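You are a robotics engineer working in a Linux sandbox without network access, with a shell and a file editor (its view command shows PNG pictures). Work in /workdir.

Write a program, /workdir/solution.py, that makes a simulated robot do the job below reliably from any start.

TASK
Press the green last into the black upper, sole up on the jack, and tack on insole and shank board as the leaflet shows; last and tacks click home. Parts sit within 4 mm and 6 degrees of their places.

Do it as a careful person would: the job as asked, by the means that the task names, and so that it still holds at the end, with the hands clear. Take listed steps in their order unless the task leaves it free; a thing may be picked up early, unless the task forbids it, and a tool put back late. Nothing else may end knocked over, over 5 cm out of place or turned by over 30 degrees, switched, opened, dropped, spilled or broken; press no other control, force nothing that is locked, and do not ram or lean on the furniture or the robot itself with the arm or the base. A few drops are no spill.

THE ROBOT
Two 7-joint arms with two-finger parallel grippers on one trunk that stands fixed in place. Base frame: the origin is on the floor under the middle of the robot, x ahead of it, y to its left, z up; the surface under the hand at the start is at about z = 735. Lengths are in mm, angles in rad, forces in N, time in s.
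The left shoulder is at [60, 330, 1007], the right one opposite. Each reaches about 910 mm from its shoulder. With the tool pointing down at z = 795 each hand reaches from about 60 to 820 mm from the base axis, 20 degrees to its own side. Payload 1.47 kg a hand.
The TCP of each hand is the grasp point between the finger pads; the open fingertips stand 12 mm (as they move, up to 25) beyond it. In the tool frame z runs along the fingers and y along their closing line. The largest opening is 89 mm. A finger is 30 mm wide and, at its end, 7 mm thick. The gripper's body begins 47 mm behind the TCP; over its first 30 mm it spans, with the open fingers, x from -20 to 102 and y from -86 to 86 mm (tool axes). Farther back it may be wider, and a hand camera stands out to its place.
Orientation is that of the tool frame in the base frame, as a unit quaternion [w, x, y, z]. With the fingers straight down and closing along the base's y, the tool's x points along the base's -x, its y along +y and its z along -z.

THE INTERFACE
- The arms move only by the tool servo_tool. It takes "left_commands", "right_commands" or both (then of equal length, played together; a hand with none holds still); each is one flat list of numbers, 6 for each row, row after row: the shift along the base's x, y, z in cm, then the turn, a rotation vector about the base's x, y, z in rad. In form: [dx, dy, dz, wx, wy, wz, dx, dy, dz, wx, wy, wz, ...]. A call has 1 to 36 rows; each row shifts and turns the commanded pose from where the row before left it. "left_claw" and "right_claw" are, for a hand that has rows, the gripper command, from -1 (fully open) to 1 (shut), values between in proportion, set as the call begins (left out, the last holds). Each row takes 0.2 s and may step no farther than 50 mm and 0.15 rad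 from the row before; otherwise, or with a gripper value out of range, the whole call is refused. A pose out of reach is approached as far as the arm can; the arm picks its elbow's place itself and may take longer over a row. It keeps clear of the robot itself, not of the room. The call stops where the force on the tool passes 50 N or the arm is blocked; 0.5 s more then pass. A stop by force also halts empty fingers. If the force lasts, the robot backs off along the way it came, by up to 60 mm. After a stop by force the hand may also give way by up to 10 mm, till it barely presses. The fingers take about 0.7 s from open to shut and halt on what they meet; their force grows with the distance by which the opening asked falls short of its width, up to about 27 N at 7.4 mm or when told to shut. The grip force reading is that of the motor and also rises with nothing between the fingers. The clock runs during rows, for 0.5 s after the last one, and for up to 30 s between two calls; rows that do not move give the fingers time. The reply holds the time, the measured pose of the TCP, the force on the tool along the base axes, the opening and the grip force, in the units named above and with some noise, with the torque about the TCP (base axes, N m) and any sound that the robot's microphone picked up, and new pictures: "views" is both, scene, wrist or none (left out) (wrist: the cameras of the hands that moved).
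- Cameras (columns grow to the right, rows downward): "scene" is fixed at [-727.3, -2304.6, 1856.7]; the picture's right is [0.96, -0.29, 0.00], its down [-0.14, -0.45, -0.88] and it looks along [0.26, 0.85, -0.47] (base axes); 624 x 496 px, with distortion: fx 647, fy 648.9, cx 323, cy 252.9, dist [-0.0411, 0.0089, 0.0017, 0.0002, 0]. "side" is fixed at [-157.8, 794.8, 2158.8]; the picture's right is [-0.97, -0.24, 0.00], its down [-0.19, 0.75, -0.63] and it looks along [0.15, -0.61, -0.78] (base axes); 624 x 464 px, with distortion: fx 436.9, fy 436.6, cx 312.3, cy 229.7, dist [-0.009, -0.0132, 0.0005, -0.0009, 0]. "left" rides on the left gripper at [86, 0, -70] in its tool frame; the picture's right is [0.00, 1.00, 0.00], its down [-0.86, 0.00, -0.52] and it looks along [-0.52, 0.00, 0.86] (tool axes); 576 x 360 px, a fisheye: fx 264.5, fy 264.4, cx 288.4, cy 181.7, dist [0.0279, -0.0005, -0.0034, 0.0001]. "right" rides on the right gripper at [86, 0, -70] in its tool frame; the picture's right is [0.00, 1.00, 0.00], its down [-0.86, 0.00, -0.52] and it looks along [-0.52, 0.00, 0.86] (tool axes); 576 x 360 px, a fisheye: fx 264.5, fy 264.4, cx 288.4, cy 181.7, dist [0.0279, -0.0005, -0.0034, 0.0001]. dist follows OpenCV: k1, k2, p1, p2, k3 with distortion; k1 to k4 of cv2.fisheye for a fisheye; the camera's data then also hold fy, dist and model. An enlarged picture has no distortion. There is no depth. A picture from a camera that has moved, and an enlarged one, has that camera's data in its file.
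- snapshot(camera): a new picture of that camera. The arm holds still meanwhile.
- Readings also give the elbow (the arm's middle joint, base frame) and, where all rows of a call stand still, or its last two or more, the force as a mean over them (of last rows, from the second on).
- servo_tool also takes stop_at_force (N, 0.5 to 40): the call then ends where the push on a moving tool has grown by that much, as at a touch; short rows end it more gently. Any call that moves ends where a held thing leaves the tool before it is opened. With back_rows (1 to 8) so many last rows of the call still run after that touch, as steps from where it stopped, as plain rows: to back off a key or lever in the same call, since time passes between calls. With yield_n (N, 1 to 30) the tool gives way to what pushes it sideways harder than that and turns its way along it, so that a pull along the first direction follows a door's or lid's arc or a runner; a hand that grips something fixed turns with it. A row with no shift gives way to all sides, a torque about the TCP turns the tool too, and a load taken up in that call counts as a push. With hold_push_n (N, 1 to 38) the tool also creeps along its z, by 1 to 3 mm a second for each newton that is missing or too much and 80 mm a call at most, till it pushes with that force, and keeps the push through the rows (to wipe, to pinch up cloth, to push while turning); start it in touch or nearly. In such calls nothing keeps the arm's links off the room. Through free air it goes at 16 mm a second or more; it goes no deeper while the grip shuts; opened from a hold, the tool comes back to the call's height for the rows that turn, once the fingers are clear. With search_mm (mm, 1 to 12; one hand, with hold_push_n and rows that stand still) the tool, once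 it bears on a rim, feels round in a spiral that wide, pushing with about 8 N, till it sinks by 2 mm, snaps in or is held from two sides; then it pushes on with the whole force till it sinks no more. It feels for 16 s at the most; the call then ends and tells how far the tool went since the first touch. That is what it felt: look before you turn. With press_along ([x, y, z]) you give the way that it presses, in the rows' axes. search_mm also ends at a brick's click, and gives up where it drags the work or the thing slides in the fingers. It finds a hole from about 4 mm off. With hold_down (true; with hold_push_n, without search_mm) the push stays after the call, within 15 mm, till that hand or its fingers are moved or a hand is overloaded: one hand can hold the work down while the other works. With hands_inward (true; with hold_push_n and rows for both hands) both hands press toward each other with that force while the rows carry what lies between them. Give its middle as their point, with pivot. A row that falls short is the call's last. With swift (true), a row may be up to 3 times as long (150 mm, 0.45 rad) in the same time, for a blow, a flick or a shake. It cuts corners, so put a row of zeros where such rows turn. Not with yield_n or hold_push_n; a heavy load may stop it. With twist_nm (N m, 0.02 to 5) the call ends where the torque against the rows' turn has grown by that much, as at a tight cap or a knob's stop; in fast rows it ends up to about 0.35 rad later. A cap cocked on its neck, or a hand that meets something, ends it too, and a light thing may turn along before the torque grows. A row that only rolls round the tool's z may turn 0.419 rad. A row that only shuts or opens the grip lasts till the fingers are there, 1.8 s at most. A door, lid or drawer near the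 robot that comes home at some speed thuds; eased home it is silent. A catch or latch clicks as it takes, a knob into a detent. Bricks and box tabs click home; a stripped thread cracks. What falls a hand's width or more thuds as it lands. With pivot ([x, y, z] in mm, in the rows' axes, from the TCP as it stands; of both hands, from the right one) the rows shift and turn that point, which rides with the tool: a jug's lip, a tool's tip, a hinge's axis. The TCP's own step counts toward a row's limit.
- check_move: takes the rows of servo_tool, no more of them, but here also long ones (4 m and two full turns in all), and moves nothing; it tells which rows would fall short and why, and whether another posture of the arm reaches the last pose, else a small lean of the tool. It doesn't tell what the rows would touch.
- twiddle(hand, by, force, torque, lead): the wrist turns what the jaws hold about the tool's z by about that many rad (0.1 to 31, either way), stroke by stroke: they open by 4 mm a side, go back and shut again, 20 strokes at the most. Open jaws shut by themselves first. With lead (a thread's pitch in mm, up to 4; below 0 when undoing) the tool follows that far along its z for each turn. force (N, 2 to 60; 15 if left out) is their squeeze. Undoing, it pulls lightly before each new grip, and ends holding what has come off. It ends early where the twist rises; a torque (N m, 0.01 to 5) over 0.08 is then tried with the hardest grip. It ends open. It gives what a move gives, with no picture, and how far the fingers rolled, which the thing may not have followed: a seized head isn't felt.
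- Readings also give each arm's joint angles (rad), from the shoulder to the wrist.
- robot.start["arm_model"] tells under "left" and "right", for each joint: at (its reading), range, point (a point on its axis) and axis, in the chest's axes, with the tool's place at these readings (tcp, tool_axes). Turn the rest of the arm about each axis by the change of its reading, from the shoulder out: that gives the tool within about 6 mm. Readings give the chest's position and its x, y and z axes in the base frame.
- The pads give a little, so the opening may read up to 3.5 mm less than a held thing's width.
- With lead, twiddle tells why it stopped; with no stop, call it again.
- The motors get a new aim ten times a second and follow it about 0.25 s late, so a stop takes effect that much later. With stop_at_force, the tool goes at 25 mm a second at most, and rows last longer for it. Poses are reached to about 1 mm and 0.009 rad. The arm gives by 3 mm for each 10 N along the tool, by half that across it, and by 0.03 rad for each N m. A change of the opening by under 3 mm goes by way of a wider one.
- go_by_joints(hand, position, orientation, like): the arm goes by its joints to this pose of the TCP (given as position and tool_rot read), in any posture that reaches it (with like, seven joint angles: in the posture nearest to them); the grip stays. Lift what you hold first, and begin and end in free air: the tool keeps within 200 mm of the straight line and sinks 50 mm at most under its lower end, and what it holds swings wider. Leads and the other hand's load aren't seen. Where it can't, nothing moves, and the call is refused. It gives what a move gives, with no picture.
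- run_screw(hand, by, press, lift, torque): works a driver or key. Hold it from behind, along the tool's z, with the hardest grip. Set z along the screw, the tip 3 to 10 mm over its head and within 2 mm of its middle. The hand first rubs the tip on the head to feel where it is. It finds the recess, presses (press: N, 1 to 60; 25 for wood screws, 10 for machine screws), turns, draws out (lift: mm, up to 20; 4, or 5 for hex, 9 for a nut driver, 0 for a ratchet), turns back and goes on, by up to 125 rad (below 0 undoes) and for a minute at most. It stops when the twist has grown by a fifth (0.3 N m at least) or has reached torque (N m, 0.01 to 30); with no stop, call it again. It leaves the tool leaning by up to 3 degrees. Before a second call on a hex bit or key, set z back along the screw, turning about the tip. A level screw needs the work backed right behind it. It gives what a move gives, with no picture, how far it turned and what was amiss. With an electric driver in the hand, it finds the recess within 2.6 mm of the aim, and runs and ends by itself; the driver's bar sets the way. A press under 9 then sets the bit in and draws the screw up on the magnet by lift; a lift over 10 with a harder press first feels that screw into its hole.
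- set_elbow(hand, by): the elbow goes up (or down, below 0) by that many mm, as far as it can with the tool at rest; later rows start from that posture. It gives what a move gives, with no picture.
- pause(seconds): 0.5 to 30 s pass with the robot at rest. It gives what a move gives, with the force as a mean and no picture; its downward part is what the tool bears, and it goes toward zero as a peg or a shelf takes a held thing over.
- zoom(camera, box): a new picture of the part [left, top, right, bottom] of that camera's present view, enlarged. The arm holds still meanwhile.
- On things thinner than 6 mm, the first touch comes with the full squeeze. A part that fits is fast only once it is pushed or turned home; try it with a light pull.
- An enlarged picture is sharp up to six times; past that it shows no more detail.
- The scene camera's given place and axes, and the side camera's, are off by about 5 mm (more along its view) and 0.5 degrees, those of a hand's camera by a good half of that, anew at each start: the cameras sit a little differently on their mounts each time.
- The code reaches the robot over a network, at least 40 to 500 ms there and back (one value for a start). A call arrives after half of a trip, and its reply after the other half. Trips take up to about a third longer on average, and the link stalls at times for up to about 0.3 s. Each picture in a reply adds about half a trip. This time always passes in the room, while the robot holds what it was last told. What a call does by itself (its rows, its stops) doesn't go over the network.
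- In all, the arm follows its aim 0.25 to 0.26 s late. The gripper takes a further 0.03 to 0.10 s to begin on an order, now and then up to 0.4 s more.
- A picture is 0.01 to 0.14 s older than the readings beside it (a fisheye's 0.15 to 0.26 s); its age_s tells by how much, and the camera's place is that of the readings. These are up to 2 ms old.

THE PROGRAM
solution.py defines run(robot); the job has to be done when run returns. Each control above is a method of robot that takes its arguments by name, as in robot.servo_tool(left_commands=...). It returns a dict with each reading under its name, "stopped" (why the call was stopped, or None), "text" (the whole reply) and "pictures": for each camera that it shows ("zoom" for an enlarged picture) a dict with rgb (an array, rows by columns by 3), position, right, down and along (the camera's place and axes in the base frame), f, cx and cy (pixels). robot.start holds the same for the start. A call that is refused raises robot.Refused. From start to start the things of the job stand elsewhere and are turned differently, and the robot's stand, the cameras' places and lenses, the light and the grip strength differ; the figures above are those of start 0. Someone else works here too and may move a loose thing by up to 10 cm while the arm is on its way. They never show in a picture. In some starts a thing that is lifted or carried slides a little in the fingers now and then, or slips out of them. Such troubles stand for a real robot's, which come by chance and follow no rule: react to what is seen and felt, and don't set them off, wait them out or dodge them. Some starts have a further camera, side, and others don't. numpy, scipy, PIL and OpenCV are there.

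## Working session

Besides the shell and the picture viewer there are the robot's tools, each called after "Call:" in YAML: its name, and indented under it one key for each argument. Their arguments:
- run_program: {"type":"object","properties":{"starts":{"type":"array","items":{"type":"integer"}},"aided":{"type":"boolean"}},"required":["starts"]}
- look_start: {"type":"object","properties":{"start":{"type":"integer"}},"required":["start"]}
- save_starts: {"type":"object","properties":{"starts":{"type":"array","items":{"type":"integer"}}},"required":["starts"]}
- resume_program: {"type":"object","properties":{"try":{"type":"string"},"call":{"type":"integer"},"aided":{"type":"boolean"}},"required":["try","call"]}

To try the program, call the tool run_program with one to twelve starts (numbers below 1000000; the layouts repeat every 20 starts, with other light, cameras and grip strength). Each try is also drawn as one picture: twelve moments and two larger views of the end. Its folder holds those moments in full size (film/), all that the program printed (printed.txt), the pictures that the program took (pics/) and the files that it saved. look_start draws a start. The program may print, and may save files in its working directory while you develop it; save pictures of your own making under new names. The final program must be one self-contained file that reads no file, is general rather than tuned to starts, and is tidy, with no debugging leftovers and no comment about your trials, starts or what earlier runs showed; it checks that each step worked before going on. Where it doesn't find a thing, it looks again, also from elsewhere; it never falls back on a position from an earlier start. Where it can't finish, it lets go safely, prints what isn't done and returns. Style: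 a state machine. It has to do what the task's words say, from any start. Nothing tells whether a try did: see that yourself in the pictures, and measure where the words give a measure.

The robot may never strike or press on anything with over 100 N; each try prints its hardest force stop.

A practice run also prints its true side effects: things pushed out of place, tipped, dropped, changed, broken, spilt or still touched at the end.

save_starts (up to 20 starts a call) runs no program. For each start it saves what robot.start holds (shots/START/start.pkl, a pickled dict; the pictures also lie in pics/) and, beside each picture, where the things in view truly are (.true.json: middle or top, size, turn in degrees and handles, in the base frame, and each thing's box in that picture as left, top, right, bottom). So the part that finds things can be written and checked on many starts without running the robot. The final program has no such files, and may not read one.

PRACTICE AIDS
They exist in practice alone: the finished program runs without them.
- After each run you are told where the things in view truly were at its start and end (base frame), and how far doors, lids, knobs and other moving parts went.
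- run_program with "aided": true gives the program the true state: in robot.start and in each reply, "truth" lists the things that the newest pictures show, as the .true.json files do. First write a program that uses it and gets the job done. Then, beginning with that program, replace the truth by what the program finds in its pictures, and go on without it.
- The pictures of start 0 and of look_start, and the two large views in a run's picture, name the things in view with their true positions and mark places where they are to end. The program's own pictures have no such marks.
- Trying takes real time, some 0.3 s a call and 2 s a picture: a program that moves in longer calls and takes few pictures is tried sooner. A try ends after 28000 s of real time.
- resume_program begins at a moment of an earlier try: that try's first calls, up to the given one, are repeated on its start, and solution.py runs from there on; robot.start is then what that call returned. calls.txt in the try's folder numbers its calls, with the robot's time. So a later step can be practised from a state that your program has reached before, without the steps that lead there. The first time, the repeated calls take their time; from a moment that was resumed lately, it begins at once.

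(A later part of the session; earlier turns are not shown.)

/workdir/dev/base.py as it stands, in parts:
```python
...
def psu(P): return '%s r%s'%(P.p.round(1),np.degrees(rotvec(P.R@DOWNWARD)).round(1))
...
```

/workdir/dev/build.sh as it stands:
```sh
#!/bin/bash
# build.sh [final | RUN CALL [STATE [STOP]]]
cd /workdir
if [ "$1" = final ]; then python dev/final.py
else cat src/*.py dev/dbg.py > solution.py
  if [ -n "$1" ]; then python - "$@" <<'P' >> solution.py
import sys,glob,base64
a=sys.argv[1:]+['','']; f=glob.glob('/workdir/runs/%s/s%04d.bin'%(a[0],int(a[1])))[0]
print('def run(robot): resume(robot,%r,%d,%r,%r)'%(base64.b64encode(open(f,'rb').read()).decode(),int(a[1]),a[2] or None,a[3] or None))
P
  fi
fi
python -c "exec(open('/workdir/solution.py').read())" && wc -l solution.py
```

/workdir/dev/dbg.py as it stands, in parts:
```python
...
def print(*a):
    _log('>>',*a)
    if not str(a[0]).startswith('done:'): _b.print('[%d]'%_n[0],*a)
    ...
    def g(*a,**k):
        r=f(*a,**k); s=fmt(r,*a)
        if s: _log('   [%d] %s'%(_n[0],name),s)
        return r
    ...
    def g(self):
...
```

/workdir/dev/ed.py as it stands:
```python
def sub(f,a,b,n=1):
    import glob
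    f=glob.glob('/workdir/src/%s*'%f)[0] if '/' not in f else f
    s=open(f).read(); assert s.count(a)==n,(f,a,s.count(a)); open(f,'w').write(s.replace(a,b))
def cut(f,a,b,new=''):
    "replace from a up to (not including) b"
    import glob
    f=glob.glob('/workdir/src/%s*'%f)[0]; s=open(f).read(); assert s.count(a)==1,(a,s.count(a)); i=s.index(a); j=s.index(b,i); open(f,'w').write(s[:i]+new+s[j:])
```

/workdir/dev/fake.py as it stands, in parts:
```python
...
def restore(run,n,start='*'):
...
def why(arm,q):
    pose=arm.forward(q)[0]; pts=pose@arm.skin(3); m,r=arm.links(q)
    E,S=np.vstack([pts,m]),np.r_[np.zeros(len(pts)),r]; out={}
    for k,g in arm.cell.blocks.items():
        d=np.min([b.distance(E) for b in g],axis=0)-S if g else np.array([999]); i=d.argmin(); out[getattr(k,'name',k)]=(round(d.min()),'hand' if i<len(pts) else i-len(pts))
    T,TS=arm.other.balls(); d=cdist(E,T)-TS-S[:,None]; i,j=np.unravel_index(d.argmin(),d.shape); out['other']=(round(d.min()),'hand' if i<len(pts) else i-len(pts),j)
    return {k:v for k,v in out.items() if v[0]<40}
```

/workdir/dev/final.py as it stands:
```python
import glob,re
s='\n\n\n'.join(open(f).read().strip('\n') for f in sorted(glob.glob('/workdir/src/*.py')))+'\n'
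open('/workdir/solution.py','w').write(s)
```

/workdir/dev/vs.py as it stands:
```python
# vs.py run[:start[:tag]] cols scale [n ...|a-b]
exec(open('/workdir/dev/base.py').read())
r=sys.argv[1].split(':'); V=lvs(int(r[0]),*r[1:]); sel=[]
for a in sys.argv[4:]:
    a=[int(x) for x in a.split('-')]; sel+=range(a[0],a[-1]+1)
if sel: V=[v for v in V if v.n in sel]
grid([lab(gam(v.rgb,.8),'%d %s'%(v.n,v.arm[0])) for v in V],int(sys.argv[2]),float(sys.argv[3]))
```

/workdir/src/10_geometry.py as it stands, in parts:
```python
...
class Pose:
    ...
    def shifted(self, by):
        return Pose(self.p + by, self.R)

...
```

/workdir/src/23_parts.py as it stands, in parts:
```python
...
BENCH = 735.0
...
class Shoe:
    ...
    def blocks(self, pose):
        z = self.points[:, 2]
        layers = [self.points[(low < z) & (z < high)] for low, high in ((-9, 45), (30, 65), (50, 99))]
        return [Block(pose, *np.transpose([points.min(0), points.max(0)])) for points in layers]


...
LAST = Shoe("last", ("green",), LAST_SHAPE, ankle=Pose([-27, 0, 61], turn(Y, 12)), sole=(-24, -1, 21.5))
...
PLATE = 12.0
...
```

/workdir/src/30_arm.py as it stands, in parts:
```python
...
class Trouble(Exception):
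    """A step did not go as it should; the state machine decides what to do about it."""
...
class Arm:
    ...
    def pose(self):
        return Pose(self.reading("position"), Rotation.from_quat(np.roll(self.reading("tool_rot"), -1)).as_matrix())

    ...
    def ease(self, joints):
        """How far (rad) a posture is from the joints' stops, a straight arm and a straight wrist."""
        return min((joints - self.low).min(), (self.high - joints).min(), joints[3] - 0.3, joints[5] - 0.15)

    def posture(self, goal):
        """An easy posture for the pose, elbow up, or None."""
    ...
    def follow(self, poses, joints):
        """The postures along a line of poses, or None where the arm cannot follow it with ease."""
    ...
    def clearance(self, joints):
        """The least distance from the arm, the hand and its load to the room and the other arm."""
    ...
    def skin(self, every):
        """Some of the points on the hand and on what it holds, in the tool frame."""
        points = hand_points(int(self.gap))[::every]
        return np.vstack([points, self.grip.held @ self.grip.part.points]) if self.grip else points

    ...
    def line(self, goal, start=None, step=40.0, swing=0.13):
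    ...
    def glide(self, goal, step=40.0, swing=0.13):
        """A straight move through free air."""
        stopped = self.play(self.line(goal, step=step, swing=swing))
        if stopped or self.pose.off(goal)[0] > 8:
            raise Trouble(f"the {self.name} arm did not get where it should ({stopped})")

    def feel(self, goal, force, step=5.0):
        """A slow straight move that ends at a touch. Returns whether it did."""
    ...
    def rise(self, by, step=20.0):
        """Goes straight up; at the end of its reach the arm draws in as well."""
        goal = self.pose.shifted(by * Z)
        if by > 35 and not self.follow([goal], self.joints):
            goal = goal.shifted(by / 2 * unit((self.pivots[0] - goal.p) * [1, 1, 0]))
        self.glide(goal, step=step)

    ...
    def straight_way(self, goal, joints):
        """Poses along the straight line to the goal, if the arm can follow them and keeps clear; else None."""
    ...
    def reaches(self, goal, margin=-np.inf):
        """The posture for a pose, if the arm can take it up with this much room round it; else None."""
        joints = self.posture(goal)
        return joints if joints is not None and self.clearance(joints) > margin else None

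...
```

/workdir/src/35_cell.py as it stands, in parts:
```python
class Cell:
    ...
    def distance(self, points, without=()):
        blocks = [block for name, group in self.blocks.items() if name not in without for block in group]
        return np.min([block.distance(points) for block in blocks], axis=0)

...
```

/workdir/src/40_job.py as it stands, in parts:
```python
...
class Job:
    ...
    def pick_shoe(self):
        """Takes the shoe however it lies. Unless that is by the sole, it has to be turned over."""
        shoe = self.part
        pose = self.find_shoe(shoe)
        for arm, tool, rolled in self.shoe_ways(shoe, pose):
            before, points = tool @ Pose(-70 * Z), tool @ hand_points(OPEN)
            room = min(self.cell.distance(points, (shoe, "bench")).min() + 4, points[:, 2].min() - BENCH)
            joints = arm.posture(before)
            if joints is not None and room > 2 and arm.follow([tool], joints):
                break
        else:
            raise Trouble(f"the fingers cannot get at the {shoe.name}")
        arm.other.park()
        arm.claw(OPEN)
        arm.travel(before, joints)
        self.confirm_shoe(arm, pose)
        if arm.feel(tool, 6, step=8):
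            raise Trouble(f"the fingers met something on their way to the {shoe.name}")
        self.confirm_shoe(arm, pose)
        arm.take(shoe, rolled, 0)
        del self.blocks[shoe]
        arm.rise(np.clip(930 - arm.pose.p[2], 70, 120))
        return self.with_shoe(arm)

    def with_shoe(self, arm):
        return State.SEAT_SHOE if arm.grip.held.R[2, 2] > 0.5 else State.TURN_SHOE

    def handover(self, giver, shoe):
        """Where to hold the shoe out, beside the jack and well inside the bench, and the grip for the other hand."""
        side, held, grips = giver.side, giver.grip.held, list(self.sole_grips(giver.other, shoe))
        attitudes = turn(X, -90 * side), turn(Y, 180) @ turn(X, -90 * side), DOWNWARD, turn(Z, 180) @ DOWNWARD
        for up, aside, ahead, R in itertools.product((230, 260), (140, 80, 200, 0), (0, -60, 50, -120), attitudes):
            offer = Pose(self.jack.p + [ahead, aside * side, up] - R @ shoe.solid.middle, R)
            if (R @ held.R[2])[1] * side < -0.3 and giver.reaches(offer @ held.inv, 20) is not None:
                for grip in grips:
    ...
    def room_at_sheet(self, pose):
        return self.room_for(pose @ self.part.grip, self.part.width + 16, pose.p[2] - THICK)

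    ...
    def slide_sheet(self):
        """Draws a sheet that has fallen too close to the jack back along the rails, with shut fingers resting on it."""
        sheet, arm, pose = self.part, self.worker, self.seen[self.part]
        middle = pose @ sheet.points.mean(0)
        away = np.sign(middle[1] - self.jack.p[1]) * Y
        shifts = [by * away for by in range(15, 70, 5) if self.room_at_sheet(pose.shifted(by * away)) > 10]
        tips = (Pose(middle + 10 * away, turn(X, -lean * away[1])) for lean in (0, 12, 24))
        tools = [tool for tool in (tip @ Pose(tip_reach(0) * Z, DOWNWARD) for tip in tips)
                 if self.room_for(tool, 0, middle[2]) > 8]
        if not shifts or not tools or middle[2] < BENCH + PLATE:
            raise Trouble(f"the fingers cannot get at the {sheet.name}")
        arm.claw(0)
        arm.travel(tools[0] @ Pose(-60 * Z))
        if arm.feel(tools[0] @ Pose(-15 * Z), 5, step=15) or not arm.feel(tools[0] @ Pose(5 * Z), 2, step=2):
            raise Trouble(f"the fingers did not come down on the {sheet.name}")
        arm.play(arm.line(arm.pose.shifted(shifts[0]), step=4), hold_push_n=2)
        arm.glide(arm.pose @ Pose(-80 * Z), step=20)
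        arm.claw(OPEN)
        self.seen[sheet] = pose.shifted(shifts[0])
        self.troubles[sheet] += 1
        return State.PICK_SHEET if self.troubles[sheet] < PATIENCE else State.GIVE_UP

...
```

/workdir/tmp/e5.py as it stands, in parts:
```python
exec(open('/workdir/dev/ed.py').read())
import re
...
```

```bash
cd /workdir && cat > tmp/st.py <<'E'
import glob,re,collections
tot=0; C=collections.Counter()
for f in sorted(glob.glob('/workdir/runs/*/log.txt')):
    L=open(f).read().split('\n'); st=None
    if not any('SURVEY' in l for l in L[:2]): continue
    tot+=1
    for i,l in enumerate(L):
        m=re.match(r'(\d+) t(\d+) ([A-Z_]+) (.*)',l)
        if m: st=m.groups(); car=0
        if 'carried in' in l: car+=1
        if 'left the tool' in l and not l.startswith('>>'):
            part=st[3] if 'tack' not in st[3] and 'clear' not in st[3] else 'tack'
            C[part,st[2]]+=1
            if part in('last','upper'):
                nm='tack-holed last' if part=='last' else 'moulded upper'
                T=[x.split(nm)[1] for x in L[i:i+14] if 'truth '+nm in x]
                tk=[x for x in L[:i] if ' take ' in x][-1].strip()
                print(f.split('/')[3],part,st[2],'carry',car,re.findall(r'row \d+',l),l.split('heard')[-1] if 'heard' in l else '',tk[:40],T[:1],T[1:2])
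print(tot,sorted(C.items()))
E
python tmp/st.py | cut -c1-220; grep -h "left the tool" runs/03[89]*/printed.txt | cut -d: -f1 | sort | uniq -c
```

```text
023_start9 last TURN_SHOE carry 0 ['row 9']  [134] take left [404.6 413.1 796.3] gap  [' [439.0, 411.0, 777.0] -2.0 180'] [' [407.0, 391.0, 777.0] -5.0 180']
025_start1 last PICK_SHOE carry 0 ['row 8']  [184] take left [491.1 303.2 796.2] gap  [' [523.0, 304.0, 777.0] 0.0 180'] [' [513.0, 314.0, 777.0] 8.0 180']
027_start14 last TURN_SHOE carry 0 ['row 18'] : thud [133] take left [455.3 260.2 795.7] gap  [' [486.0, 262.0, 777.0] 1.0 180'] [' [470.0, 150.0, 777.0] 18.0 180']
030_start2 upper PICK_SHOE carry 0 ['row 8']  [84] take left [335.2 285.7 796.3] gap 6 [' [373.0, 288.0, 773.0] 1.0 180'] [' [367.0, 293.0, 773.0] 0.0 180']
030_start9 upper PICK_SHOE carry 0 ['row 8']  [84] take left [382.5 279.5 796.9] gap 6 [' [419.0, 286.0, 773.0] 5.0 180'] [' [411.0, 287.0, 773.0] 4.0 180']
030_start9 last TURN_SHOE carry 0 ['row 8'] : thud [179] take left [409.9 412.4 796.8] gap  [' [439.0, 411.0, 777.0] -2.0 180'] [' [460.0, 351.0, 777.0] 4.0 180']
032_start26 upper TURN_SHOE carry 0 ['row 2'] : thud [112] take left [366.3 245.  797.7] gap  [' [403.0, 249.0, 773.0] 2.0 180'] [' [434.0, 249.0, 773.0] 2.0 180']
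032_start30 last TURN_SHOE carry 0 ['row 8'] : thud [157] take left [425.2 376.7 797.1] gap  [' [455.0, 375.0, 777.0] -2.0 180'] [' [467.0, 339.0, 777.0] 10.0 180']
036_start100 upper TURN_SHOE carry 2 []  [130] take left [646.7 226.2 792.9] gap  [' [655.0, 250.0, 964.0] -2.0 90'] [' [693.0, 172.0, 811.0] 10.0 159']
036_start100 last TURN_SHOE carry 1 ['row 16'] : thud [252] take left [630.8 356.8 796.9] gap  [' [660.0, 357.0, 777.0] 0.0 180'] [' [714.0, 221.0, 777.0] -9.0 180']
036_start31 upper SEAT_SHOE carry 0 ['row 9'] : thud [145] take right [536.8 112.7 967.3] gap [' [555.0, 147.0, 964.0] -1.0 91'] [' [589.0, 127.0, 769.0] 18.0 40']
036_start45 upper PICK_SHOE carry 0 ['row 8']  [110] take left [460.7 283.7 799.2] gap  [' [498.0, 289.0, 773.0] 4.0 180'] [' [495.0, 298.0, 773.0] 6.0 180']
036_start47 last PICK_SHOE carry 0 ['row 8']  [139] take left [393.8 457.5 794.7] gap  [' [423.0, 459.0, 777.0] 3.0 180'] [' [424.0, 462.0, 777.0] 3.0 180']
037_start204 upper TURN_SHOE carry 1 ['row 18']  [87] take left [338.7 193.6 798.3] gap 6 [] []
037_start210 upper PICK_SHOE carry 0 ['row 8']  [115] take left [373.1 244.2 798.6] gap  [] []
037_start210 upper PICK_SHOE carry 0 ['row 8']  [161] take left [370.2 245.8 797.9] gap  [] []
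040_start320 upper SEAT_SHOE carry 0 ['row 9'] : thud [125] take right [632.7 216.3 968.7] gap [' [658.0, 248.0, 964.0] 0.0 89'] [' [673.0, 229.0, 773.0] 19.0 71']
040_start322 last TURN_SHOE carry 1 ['row 9'] : thud [139] take left [424.  407.5 796.6] gap  [' [454.0, 409.0, 777.0] 2.0 180'] [' [435.0, 272.0, 777.0] -1.0 180']
040_start322 last PICK_SHOE carry 0 ['row 8']  [198] take left [406.7 283.5 796.6] gap  [' [435.0, 272.0, 777.0] -1.0 180'] [' [437.0, 260.0, 777.0] -1.0 180']
040_start322 last TURN_SHOE carry 1 ['row 15']  [256] take left [407.4 270.  794.7] gap  [' [437.0, 260.0, 777.0] -1.0 180'] [' [434.0, 301.0, 768.0] 23.0 79']
040_start324 last TURN_SHOE carry 0 ['row 9'] : thud [138] take left [279.5 307.2 795.8] gap  [' [309.0, 304.0, 777.0] -7.0 180'] [' [402.0, 305.0, 768.0] -5.0 79']
040_start337 last TURN_SHOE carry 0 ['row 8'] : thud, thud [142] take left [351.4 472.8 795.4] gap  [' [380.0, 472.0, 777.0] 0.0 180'] [' [205.0, 892.0, 42.0] -165.0 180']
97 [(('insole', 'LAY_SHEET'), 1), (('insole', 'PICK_SHEET'), 11), (('last', 'PICK_SHOE'), 3), (('last', 'TURN_SHOE'), 9), (('shank board', 'PICK_SHEET'), 6), (('tack', 'DRIVE_TACK'), 3), (('tack', 'MOVE_TACK'), 2), (('ta
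      5 DRIVE_TACK
      1 LAY_SHEET
      7 PICK_SHEET
      3 PICK_SHOE
      1 PICK_TACK
      2 SEAT_SHOE
      1 TURN_SHOE
```

```bash
cd /workdir && cat > tmp/t14.py <<'E'
exec(open('/workdir/dev/fake.py').read())
for d in sorted(glob.glob('/workdir/runs/040_start*')+glob.glob('/workdir/runs/037_start*')):
    run,st=map(int,re.findall(r'(\d+)_start(\d+)',d)[0])
    L=[l for l in open(d+'/log.txt') if 'TURN_SHOE last' in l]
    job=restore(run,int(L[0].split()[0]),st); g=job.holder
    offer,grip=job.handover(g,LAST)
    upright = g.pose.shifted((offer.p - g.pose.p) * [1, 1, 0] + 35 * g.side * Y)
    q=g.posture(upright); J=job.jack.p
    x,y,_=job.plan.points[job.plan.mat].T
    print(st,st%20,'jack',J[:2].round(),'front',round(np.percentile(x,.5)-J[0]),'tcp rel',(g.pose.p-J).round(),'offer',(offer@LAST.solid.middle-J).round(),'upright',q is not None and (round(g.clearance(q)),why(g,q)))
    if st==337:
        tool=offer@g.grip.held.inv
        P=g.straight_way(tool,g.posture(tool)) if g.reaches(upright,20) is None else g.straight_way(upright,q)
        for p in P: print('    ',psu(p),(p@g.grip.held@LAST.solid.middle).round())
E
python tmp/t14.py; python dev/vs.py 40:337 5 0.5 126-170 >/dev/null
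```

```text
200 0 jack [655. 105.] front -215 tcp rel [-23. 252. 180.] offer [  0. 140. 230.] upright (42, {})
201 1 jack [555.  55.] front -215 tcp rel [-62. 249. 180.] offer [  0. 140. 230.] upright (43, {})
202 2 jack [405. 155.] front -165 tcp rel [ 18. 253. 181.] offer [  0. 140. 230.] upright (45, {})
203 3 jack [555.   5.] front -211 tcp rel [-41. 254. 179.] offer [  0. 140. 230.] upright (42, {})
204 4 jack [406.  55.] front -210 tcp rel [-43. 266. 179.] offer [  0. 140. 230.] upright (35, {'shoe': (35, 'hand')})
205 5 jack [505. 155.] front -213 tcp rel [-85. 261. 181.] offer [  0. 140. 230.] upright (41, {})
206 6 jack [405. 105.] front -165 tcp rel [ 23. 266. 180.] offer [  0. 140. 230.] upright (40, {})
207 7 jack [455. 205.] front -207 tcp rel [-64. 254. 182.] offer [  0. 140. 230.] upright (46, {})
208 8 jack [405. 205.] front -161 tcp rel [-45. 258. 182.] offer [  0. 140. 230.] upright (41, {})
209 9 jack [455. 155.] front -211 tcp rel [-45. 256. 179.] offer [  0. 140. 230.] upright (40, {})
210 10 jack [455. 106.] front -207 tcp rel [-99. 282. 181.] offer [  0. 140. 230.] upright (40, {})
211 11 jack [555.   5.] front -215 tcp rel [-52. 263. 180.] offer [  0. 140. 230.] upright (36, {'shoe': (36, 'hand')})
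320 0 jack [655. 105.] front -215 tcp rel [-26. 253. 179.] offer [  0. 140. 230.] upright (42, {})
322 2 jack [405. 155.] front -165 tcp rel [ 18. 253. 180.] offer [  0. 140. 230.] upright (45, {})
323 3 jack [556.   6.] front -216 tcp rel [-39. 255. 181.] offer [  0. 140. 230.] upright (41, {})
324 4 jack [404.  55.] front -164 tcp rel [-125.  252.  181.] offer [  0. 140. 230.] upright (33, {'shoe': (33, 'hand')})
327 7 jack [456. 206.] front -212 tcp rel [-62. 252. 182.] offer [  0. 140. 230.] upright (46, {})
328 8 jack [405. 205.] front -165 tcp rel [-47. 256. 181.] offer [  0. 140. 230.] upright (41, {})
329 9 jack [455. 155.] front -211 tcp rel [-46. 259. 182.] offer [  0. 140. 230.] upright (39, {'shoe': (39, 'hand')})
331 11 jack [555.   5.] front -215 tcp rel [-53. 265. 180.] offer [  0. 140. 230.] upright (35, {'shoe': (35, 'hand')})
332 12 jack [404.  55.] front -163 tcp rel [-77. 264. 179.] offer [  0. 140. 230.] upright (36, {'shoe': (36, 'hand')})
333 13 jack [405. 155.] front -165 tcp rel [-78. 253. 180.] offer [  0. 140. 230.] upright (39, {'shoe': (39, 'hand')})
337 17 jack [405. 206.] front -161 tcp rel [-54. 267. 179.] offer [  0. 140. 230.] upright (41, {})
     [353.9 466.1 914.4] r[ 0.6 11.8 -0.3] [382. 466. 897.]
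     [360.  450.4 914.4] r[ 0.6 11.8 -0.3] [388. 450. 897.]
     [368.7 427.8 914.4] r[ 0.6 11.8 -0.3] [397. 428. 897.]
     [377.4 405.3 914.4] r[ 0.6 11.8 -0.3] [405. 405. 897.]
     [386.  382.8 914.4] r[ 0.6 11.8 -0.3] [414. 382. 897.]
     [394.7 360.2 914.4] r[ 0.6 11.8 -0.3] [423. 360. 897.]
     [400.8 344.5 914.4] r[ 0.6 11.8 -0.3] [429. 344. 897.]
     [403.4 337.7 914.4] r[ 0.6 11.8 -0.3] [431. 337. 897.]
338 18 jack [555.  55.] front -211 tcp rel [-13. 258. 180.] offer [  0. 140. 230.] upright (44, {})
```

View /workdir/tmp/m.png

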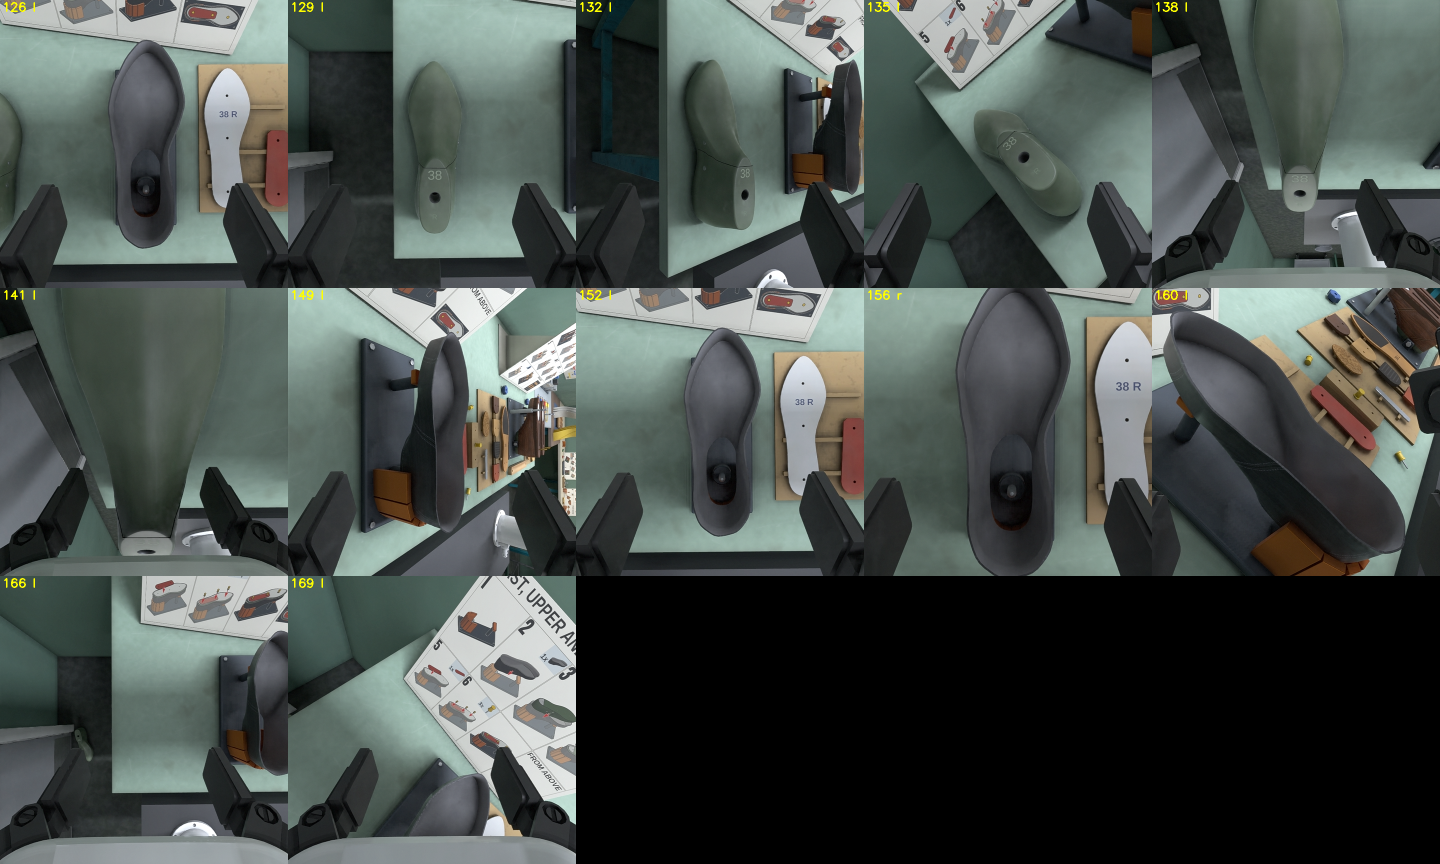

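```bash
cd /workdir && cat > tmp/st2.py <<'E'
import glob,re
for f in sorted(glob.glob('/workdir/runs/*/log.txt')):
    L=open(f).read().split('\n')
    for i,l in enumerate(L):
        if ' take ' in l and 'tack-holed last' in L[i+1] and 'TURN_SHOE' in L[i+2] and int(L[i+1].split()[-1])<150:
            print(f.split('/')[3]); 
            for x in L[i:i+16]:
                print('   ',x[:130])
                if 'SEAT_SHOE' in x or 'RECOVER' in x: break
E
python tmp/st2.py
```

```text
030_start11
       [223] take left [657.5 187.8 784.8] gap 56.6 asked 0.0
       truth tack-holed last [636.0, 198.0, 769.0] -48.0 78
    224 t631 TURN_SHOE last
       [225] carried in 1 calls [0.2, 0.1, 0.1, 2.1, -0.2, 0.7, -0.3] room 71
       [227] carried in 2 calls [-0.1, 0.4, -0.0, 2.1, 1.4, 1.7, 2.2] room 96
       [233] fit_shape 0.49 mid [572.4 144.2 961.9] [ 567.5  144.8 1004.8] r[-12.4   0.9 167.7]
       [233] fit_shape 0.82 mid [566.4 137.8 966.5] [ 559.   138.2 1009. ] r[-16.4  -1.1 156.7]
       [234] carried in 1 calls [-0.1, 0.1, -0.0, 2.5, 1.8, 1.4, 2.3] room 95
       [238] take right [ 575.5  142.5 1006.6] gap 60.3 asked 0.0
       truth tack-holed last [566.0, 138.0, 965.0] 157.0 13
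    241 t689 SEAT_SHOE last
030_start8
       [247] take left [368.7 377.6 784.5] gap 56.9 asked 0.0
       truth tack-holed last [346.0, 373.0, 769.0] -8.0 78
    248 t652 TURN_SHOE last
       [249] carried in 1 calls [0.1, -1.0, 0.1, 3.0, -0.1, 1.1, 0.1] room 37
       [251] carried in 2 calls [-0.6, -0.1, -0.3, 2.7, 0.8, 2.0, 1.9] room 67
       [258] fit_shape 0.87 mid [287.2 283.8 966.9] [ 283.6  283.5 1009.9] r[-10.3  -0.2 178. ]
       [258] fit_shape 0.87 mid [287.2 283.8 966.9] [ 283.6  283.5 1009.9] r[-10.3  -0.2 178.1]
       [259] carried in 1 calls [-0.6, -0.1, -0.3, 2.7, 0.8, 2.0, 2.1] room 65
       [263] take right [ 305.3  282.7 1008.1] gap 61.0 asked 0.0
       truth tack-holed last [287.0, 284.0, 966.0] 178.0 7
    266 t724 SEAT_SHOE last
040_start322
       [315] take left [455. 303. 787.] gap 57.2 asked 0.0
       truth tack-holed last [434.0, 301.0, 768.0] 23.0 79
    316 t598 TURN_SHOE last
       [317] carried in 1 calls [-0.0, -0.4, -0.1, 2.7, 0.2, 0.8, 0.2] room 40
       [318] carried in 1 calls [-0.0, 0.4, -0.6, 2.2, 1.2, 2.1, -1.1] room 98
       [324] fit_shape 0.36 mid [392.5 295.1 961.2] [ 395.6  295.3 1004.2] r[ 0.5  6.1 19.9]
       [324] fit_shape 0.90 mid [395.7 287.8 965.2] [ 401.1  289.9 1007.9] r[-1.   9.7 28.9]
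       [325]  heard: thud
       [325] carried in 1 calls [-0.0, 0.6, -0.5, 1.7, 0.9, 2.3, -1.3] room 97
       [325] tight goal -60 TURN_SHOE
       truth tack-holed last [396.0, 289.0, 964.0] 29.0 11
    >> TURN_SHOE: the right arm has no way to [ 339.  297. 1078.]
    325 t620 RECOVER last
040_start324
       [193] take left [422.4 296.3 785.6] gap 56.1 asked 0.0
       truth tack-holed last [402.0, 305.0, 768.0] -5.0 79
    194 t386 TURN_SHOE last
       [195] carried in 1 calls [0.1, -0.4, 0.1, 2.6, 0.3, 0.8, -0.1] room 83
       [196] carried in 1 calls [0.1, 0.2, -0.5, 2.4, 1.3, 1.8, -1.0] room 98
       [202] fit_shape 0.52 mid [394.3 193.3 962.9] [ 400.5  193.9 1005.6] r[ 0.7 10.2 22.5]
       [202] fit_shape 0.89 mid [397.1 187.  966. ] [ 403.7  189.5 1008.5] r[-1.4 11.3 27. ]
       [203] carried in 1 calls [0.1, 0.5, -0.3, 1.9, 1.1, 2.1, -1.2] room 95
       [207] take right [ 377.1  197.1 1006.9] gap 60.1 asked 0.0
       truth tack-holed last [397.0, 188.0, 965.0] 28.0 12
    211 t425 SEAT_SHOE last
```

```bash
cd /workdir && cat > tmp/e.py <<'E'
exec(open('/workdir/dev/ed.py').read())
sub('40_','''self.room_at_sheet(pose.shifted(by * away)) > 10]''','''self.room_at_sheet(pose.shifted(by * away)) > 14]''')
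sub('40_','''        if not shifts or not tools or middle[2] < BENCH + PLATE:
''','''        if not shifts or not tools:
''')
sub('40_','''        if arm.feel(tools[0] @ Pose(-15 * Z), 5, step=15) or not arm.feel(tools[0] @ Pose(5 * Z), 2, step=2):
            raise Trouble(f"the fingers did not come down on the {sheet.name}")
''','''        if arm.feel(tools[0] @ Pose(-15 * Z), 5, step=15) or not arm.feel(tools[0] @ Pose(5 * Z), 2, step=2):
            raise Trouble(f"the fingers did not come down on the {sheet.name}")
        if (arm.pose @ arm.skin(1))[:, 2].min() < BENCH + PLATE:
            raise Trouble(f"the {sheet.name} lies below the rails")
''')
sub('40_','''        del self.blocks[shoe]
        arm.rise(np.clip(930 - arm.pose.p[2], 70, 120))
        return self.with_shoe(arm)
''','''        del self.blocks[shoe]
        self.lift_shoe(arm)
        return self.with_shoe(arm)

    def lift_shoe(self, arm):
        """A shoe from near the bench's end is kept low till it is further in, so that it cannot fall over the edge."""
        arm.rise(28)
        inward = (self.jack.p + 160 * Y - arm.pose @ arm.grip.held @ self.part.solid.middle) * [1, 1, 0]
        way = arm.line(arm.pose.shifted(inward))
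        room = min(self.cell.distance(tool @ arm.skin(3), ["bench"]).min() for tool in way)
        if inward[1] < -15 and room > 15 and arm.follow(way, arm.joints):
            arm.glide(way[-1], step=20)
        arm.rise(np.clip(930 - arm.pose.p[2], 42, 92))
''')
E
python tmp/e.py; cat > tmp/t15.py <<'E'
exec(open('/workdir/dev/fake.py').read())
for d in sorted(glob.glob('/workdir/runs/040_start*')+glob.glob('/workdir/runs/037_start*')):
    run,st=map(int,re.findall(r'(\d+)_start(\d+)',d)[0])
    L=[l for l in open(d+'/log.txt') if 'TURN_SHOE last' in l]
    job=restore(run,int(L[0].split()[0]),st); g=job.holder
    g.glide(g.pose.shifted(-120*Z)); p0=g.pose.p
    job.lift_shoe(g)
    offer,grip=job.handover(g,LAST)
    upright = g.pose.shifted((offer.p - g.pose.p) * [1, 1, 0] + 35 * g.side * Y)
    print(st,(p0-job.jack.p).round(),(g.pose.p-job.jack.p).round(),(upright.p-job.jack.p).round(),round(g.ease(g.joints),2))
E
python tmp/t15.py; grep -h -A3 "SLIDE_SHEET" runs/040_start3{29,33,27,24}/log.txt | grep "touch" | awk '{print $NF}' | tr '\n' ' '
```

```text
200 [-23. 252.  60.] [-28. 160. 180.] [ -1. 132. 180.] 1.1
201 [-62. 249.  60.] [-28. 160. 180.] [ -1. 132. 180.] 1.08
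202 [ 18. 253.  61.] [-29. 159. 181.] [ -1. 132. 181.] 0.69
203 [-41. 254.  59.] [-29. 160. 179.] [ -1. 132. 179.] 1.1
204 [-43. 266.  59.] [-28. 162. 179.] [ -1. 132. 179.] 0.76
205 [-85. 261.  61.] [-29. 160. 181.] [ -1. 132. 181.] 1.05
206 [ 23. 266.  60.] [-28. 160. 180.] [ -1. 132. 180.] 0.72
207 [-64. 254.  62.] [-29. 158. 182.] [ -1. 132. 182.] 0.87
208 [-45. 258.  62.] [-27. 160. 182.] [ -1. 132. 182.] 0.71
209 [-45. 256.  59.] [-28. 161. 179.] [ -1. 132. 179.] 0.86
210 [-99. 282.  61.] [-28. 160. 181.] [ -1. 132. 181.] 0.89
211 [-52. 263.  60.] [-28. 162. 180.] [ -1. 132. 180.] 1.1
320 [-26. 253.  59.] [-30. 159. 179.] [ -1. 132. 179.] 1.1
322 [ 18. 253.  60.] [-28. 158. 180.] [ -1. 132. 180.] 0.69
323 [-39. 255.  61.] [-29. 160. 181.] [ -1. 132. 181.] 1.1
324 [-125.  252.   61.] [-28. 163. 181.] [ -1. 132. 181.] 0.75
327 [-62. 252.  62.] [-29. 158. 182.] [ -1. 132. 182.] 0.87
328 [-47. 256.  61.] [-28. 160. 181.] [ -1. 132. 181.] 0.69
329 [-46. 259.  62.] [-29. 161. 182.] [ -1. 132. 182.] 0.86
331 [-53. 265.  60.] [-28. 163. 180.] [ -1. 132. 180.] 1.1
332 [-77. 264.  59.] [-28. 162. 179.] [ -1. 132. 179.] 0.75
333 [-78. 253.  60.] [-29. 161. 180.] [ -1. 132. 180.] 0.69
337 [-54. 267.  59.] [-28. 160. 179.] [ -1. 132. 179.] 0.7
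338 [-13. 258.  60.] [-28. 159. 180.] [ -1. 132. 180.] 1.1
776.2] 776.8] 775.5] 776.9] 776.6] 776.1] 776.7] 776.8] 776.6] 776.7] 776.6] 773.9] 776.6] 779.5] 776.3] 776.9] 
```

```bash
cd /workdir && dev/build.sh final && awk 'length>120' solution.py; python -m pyflakes solution.py 2>&1 | head -5
```

```text
2229 solution.py
python3.13: No module named pyflakes
```

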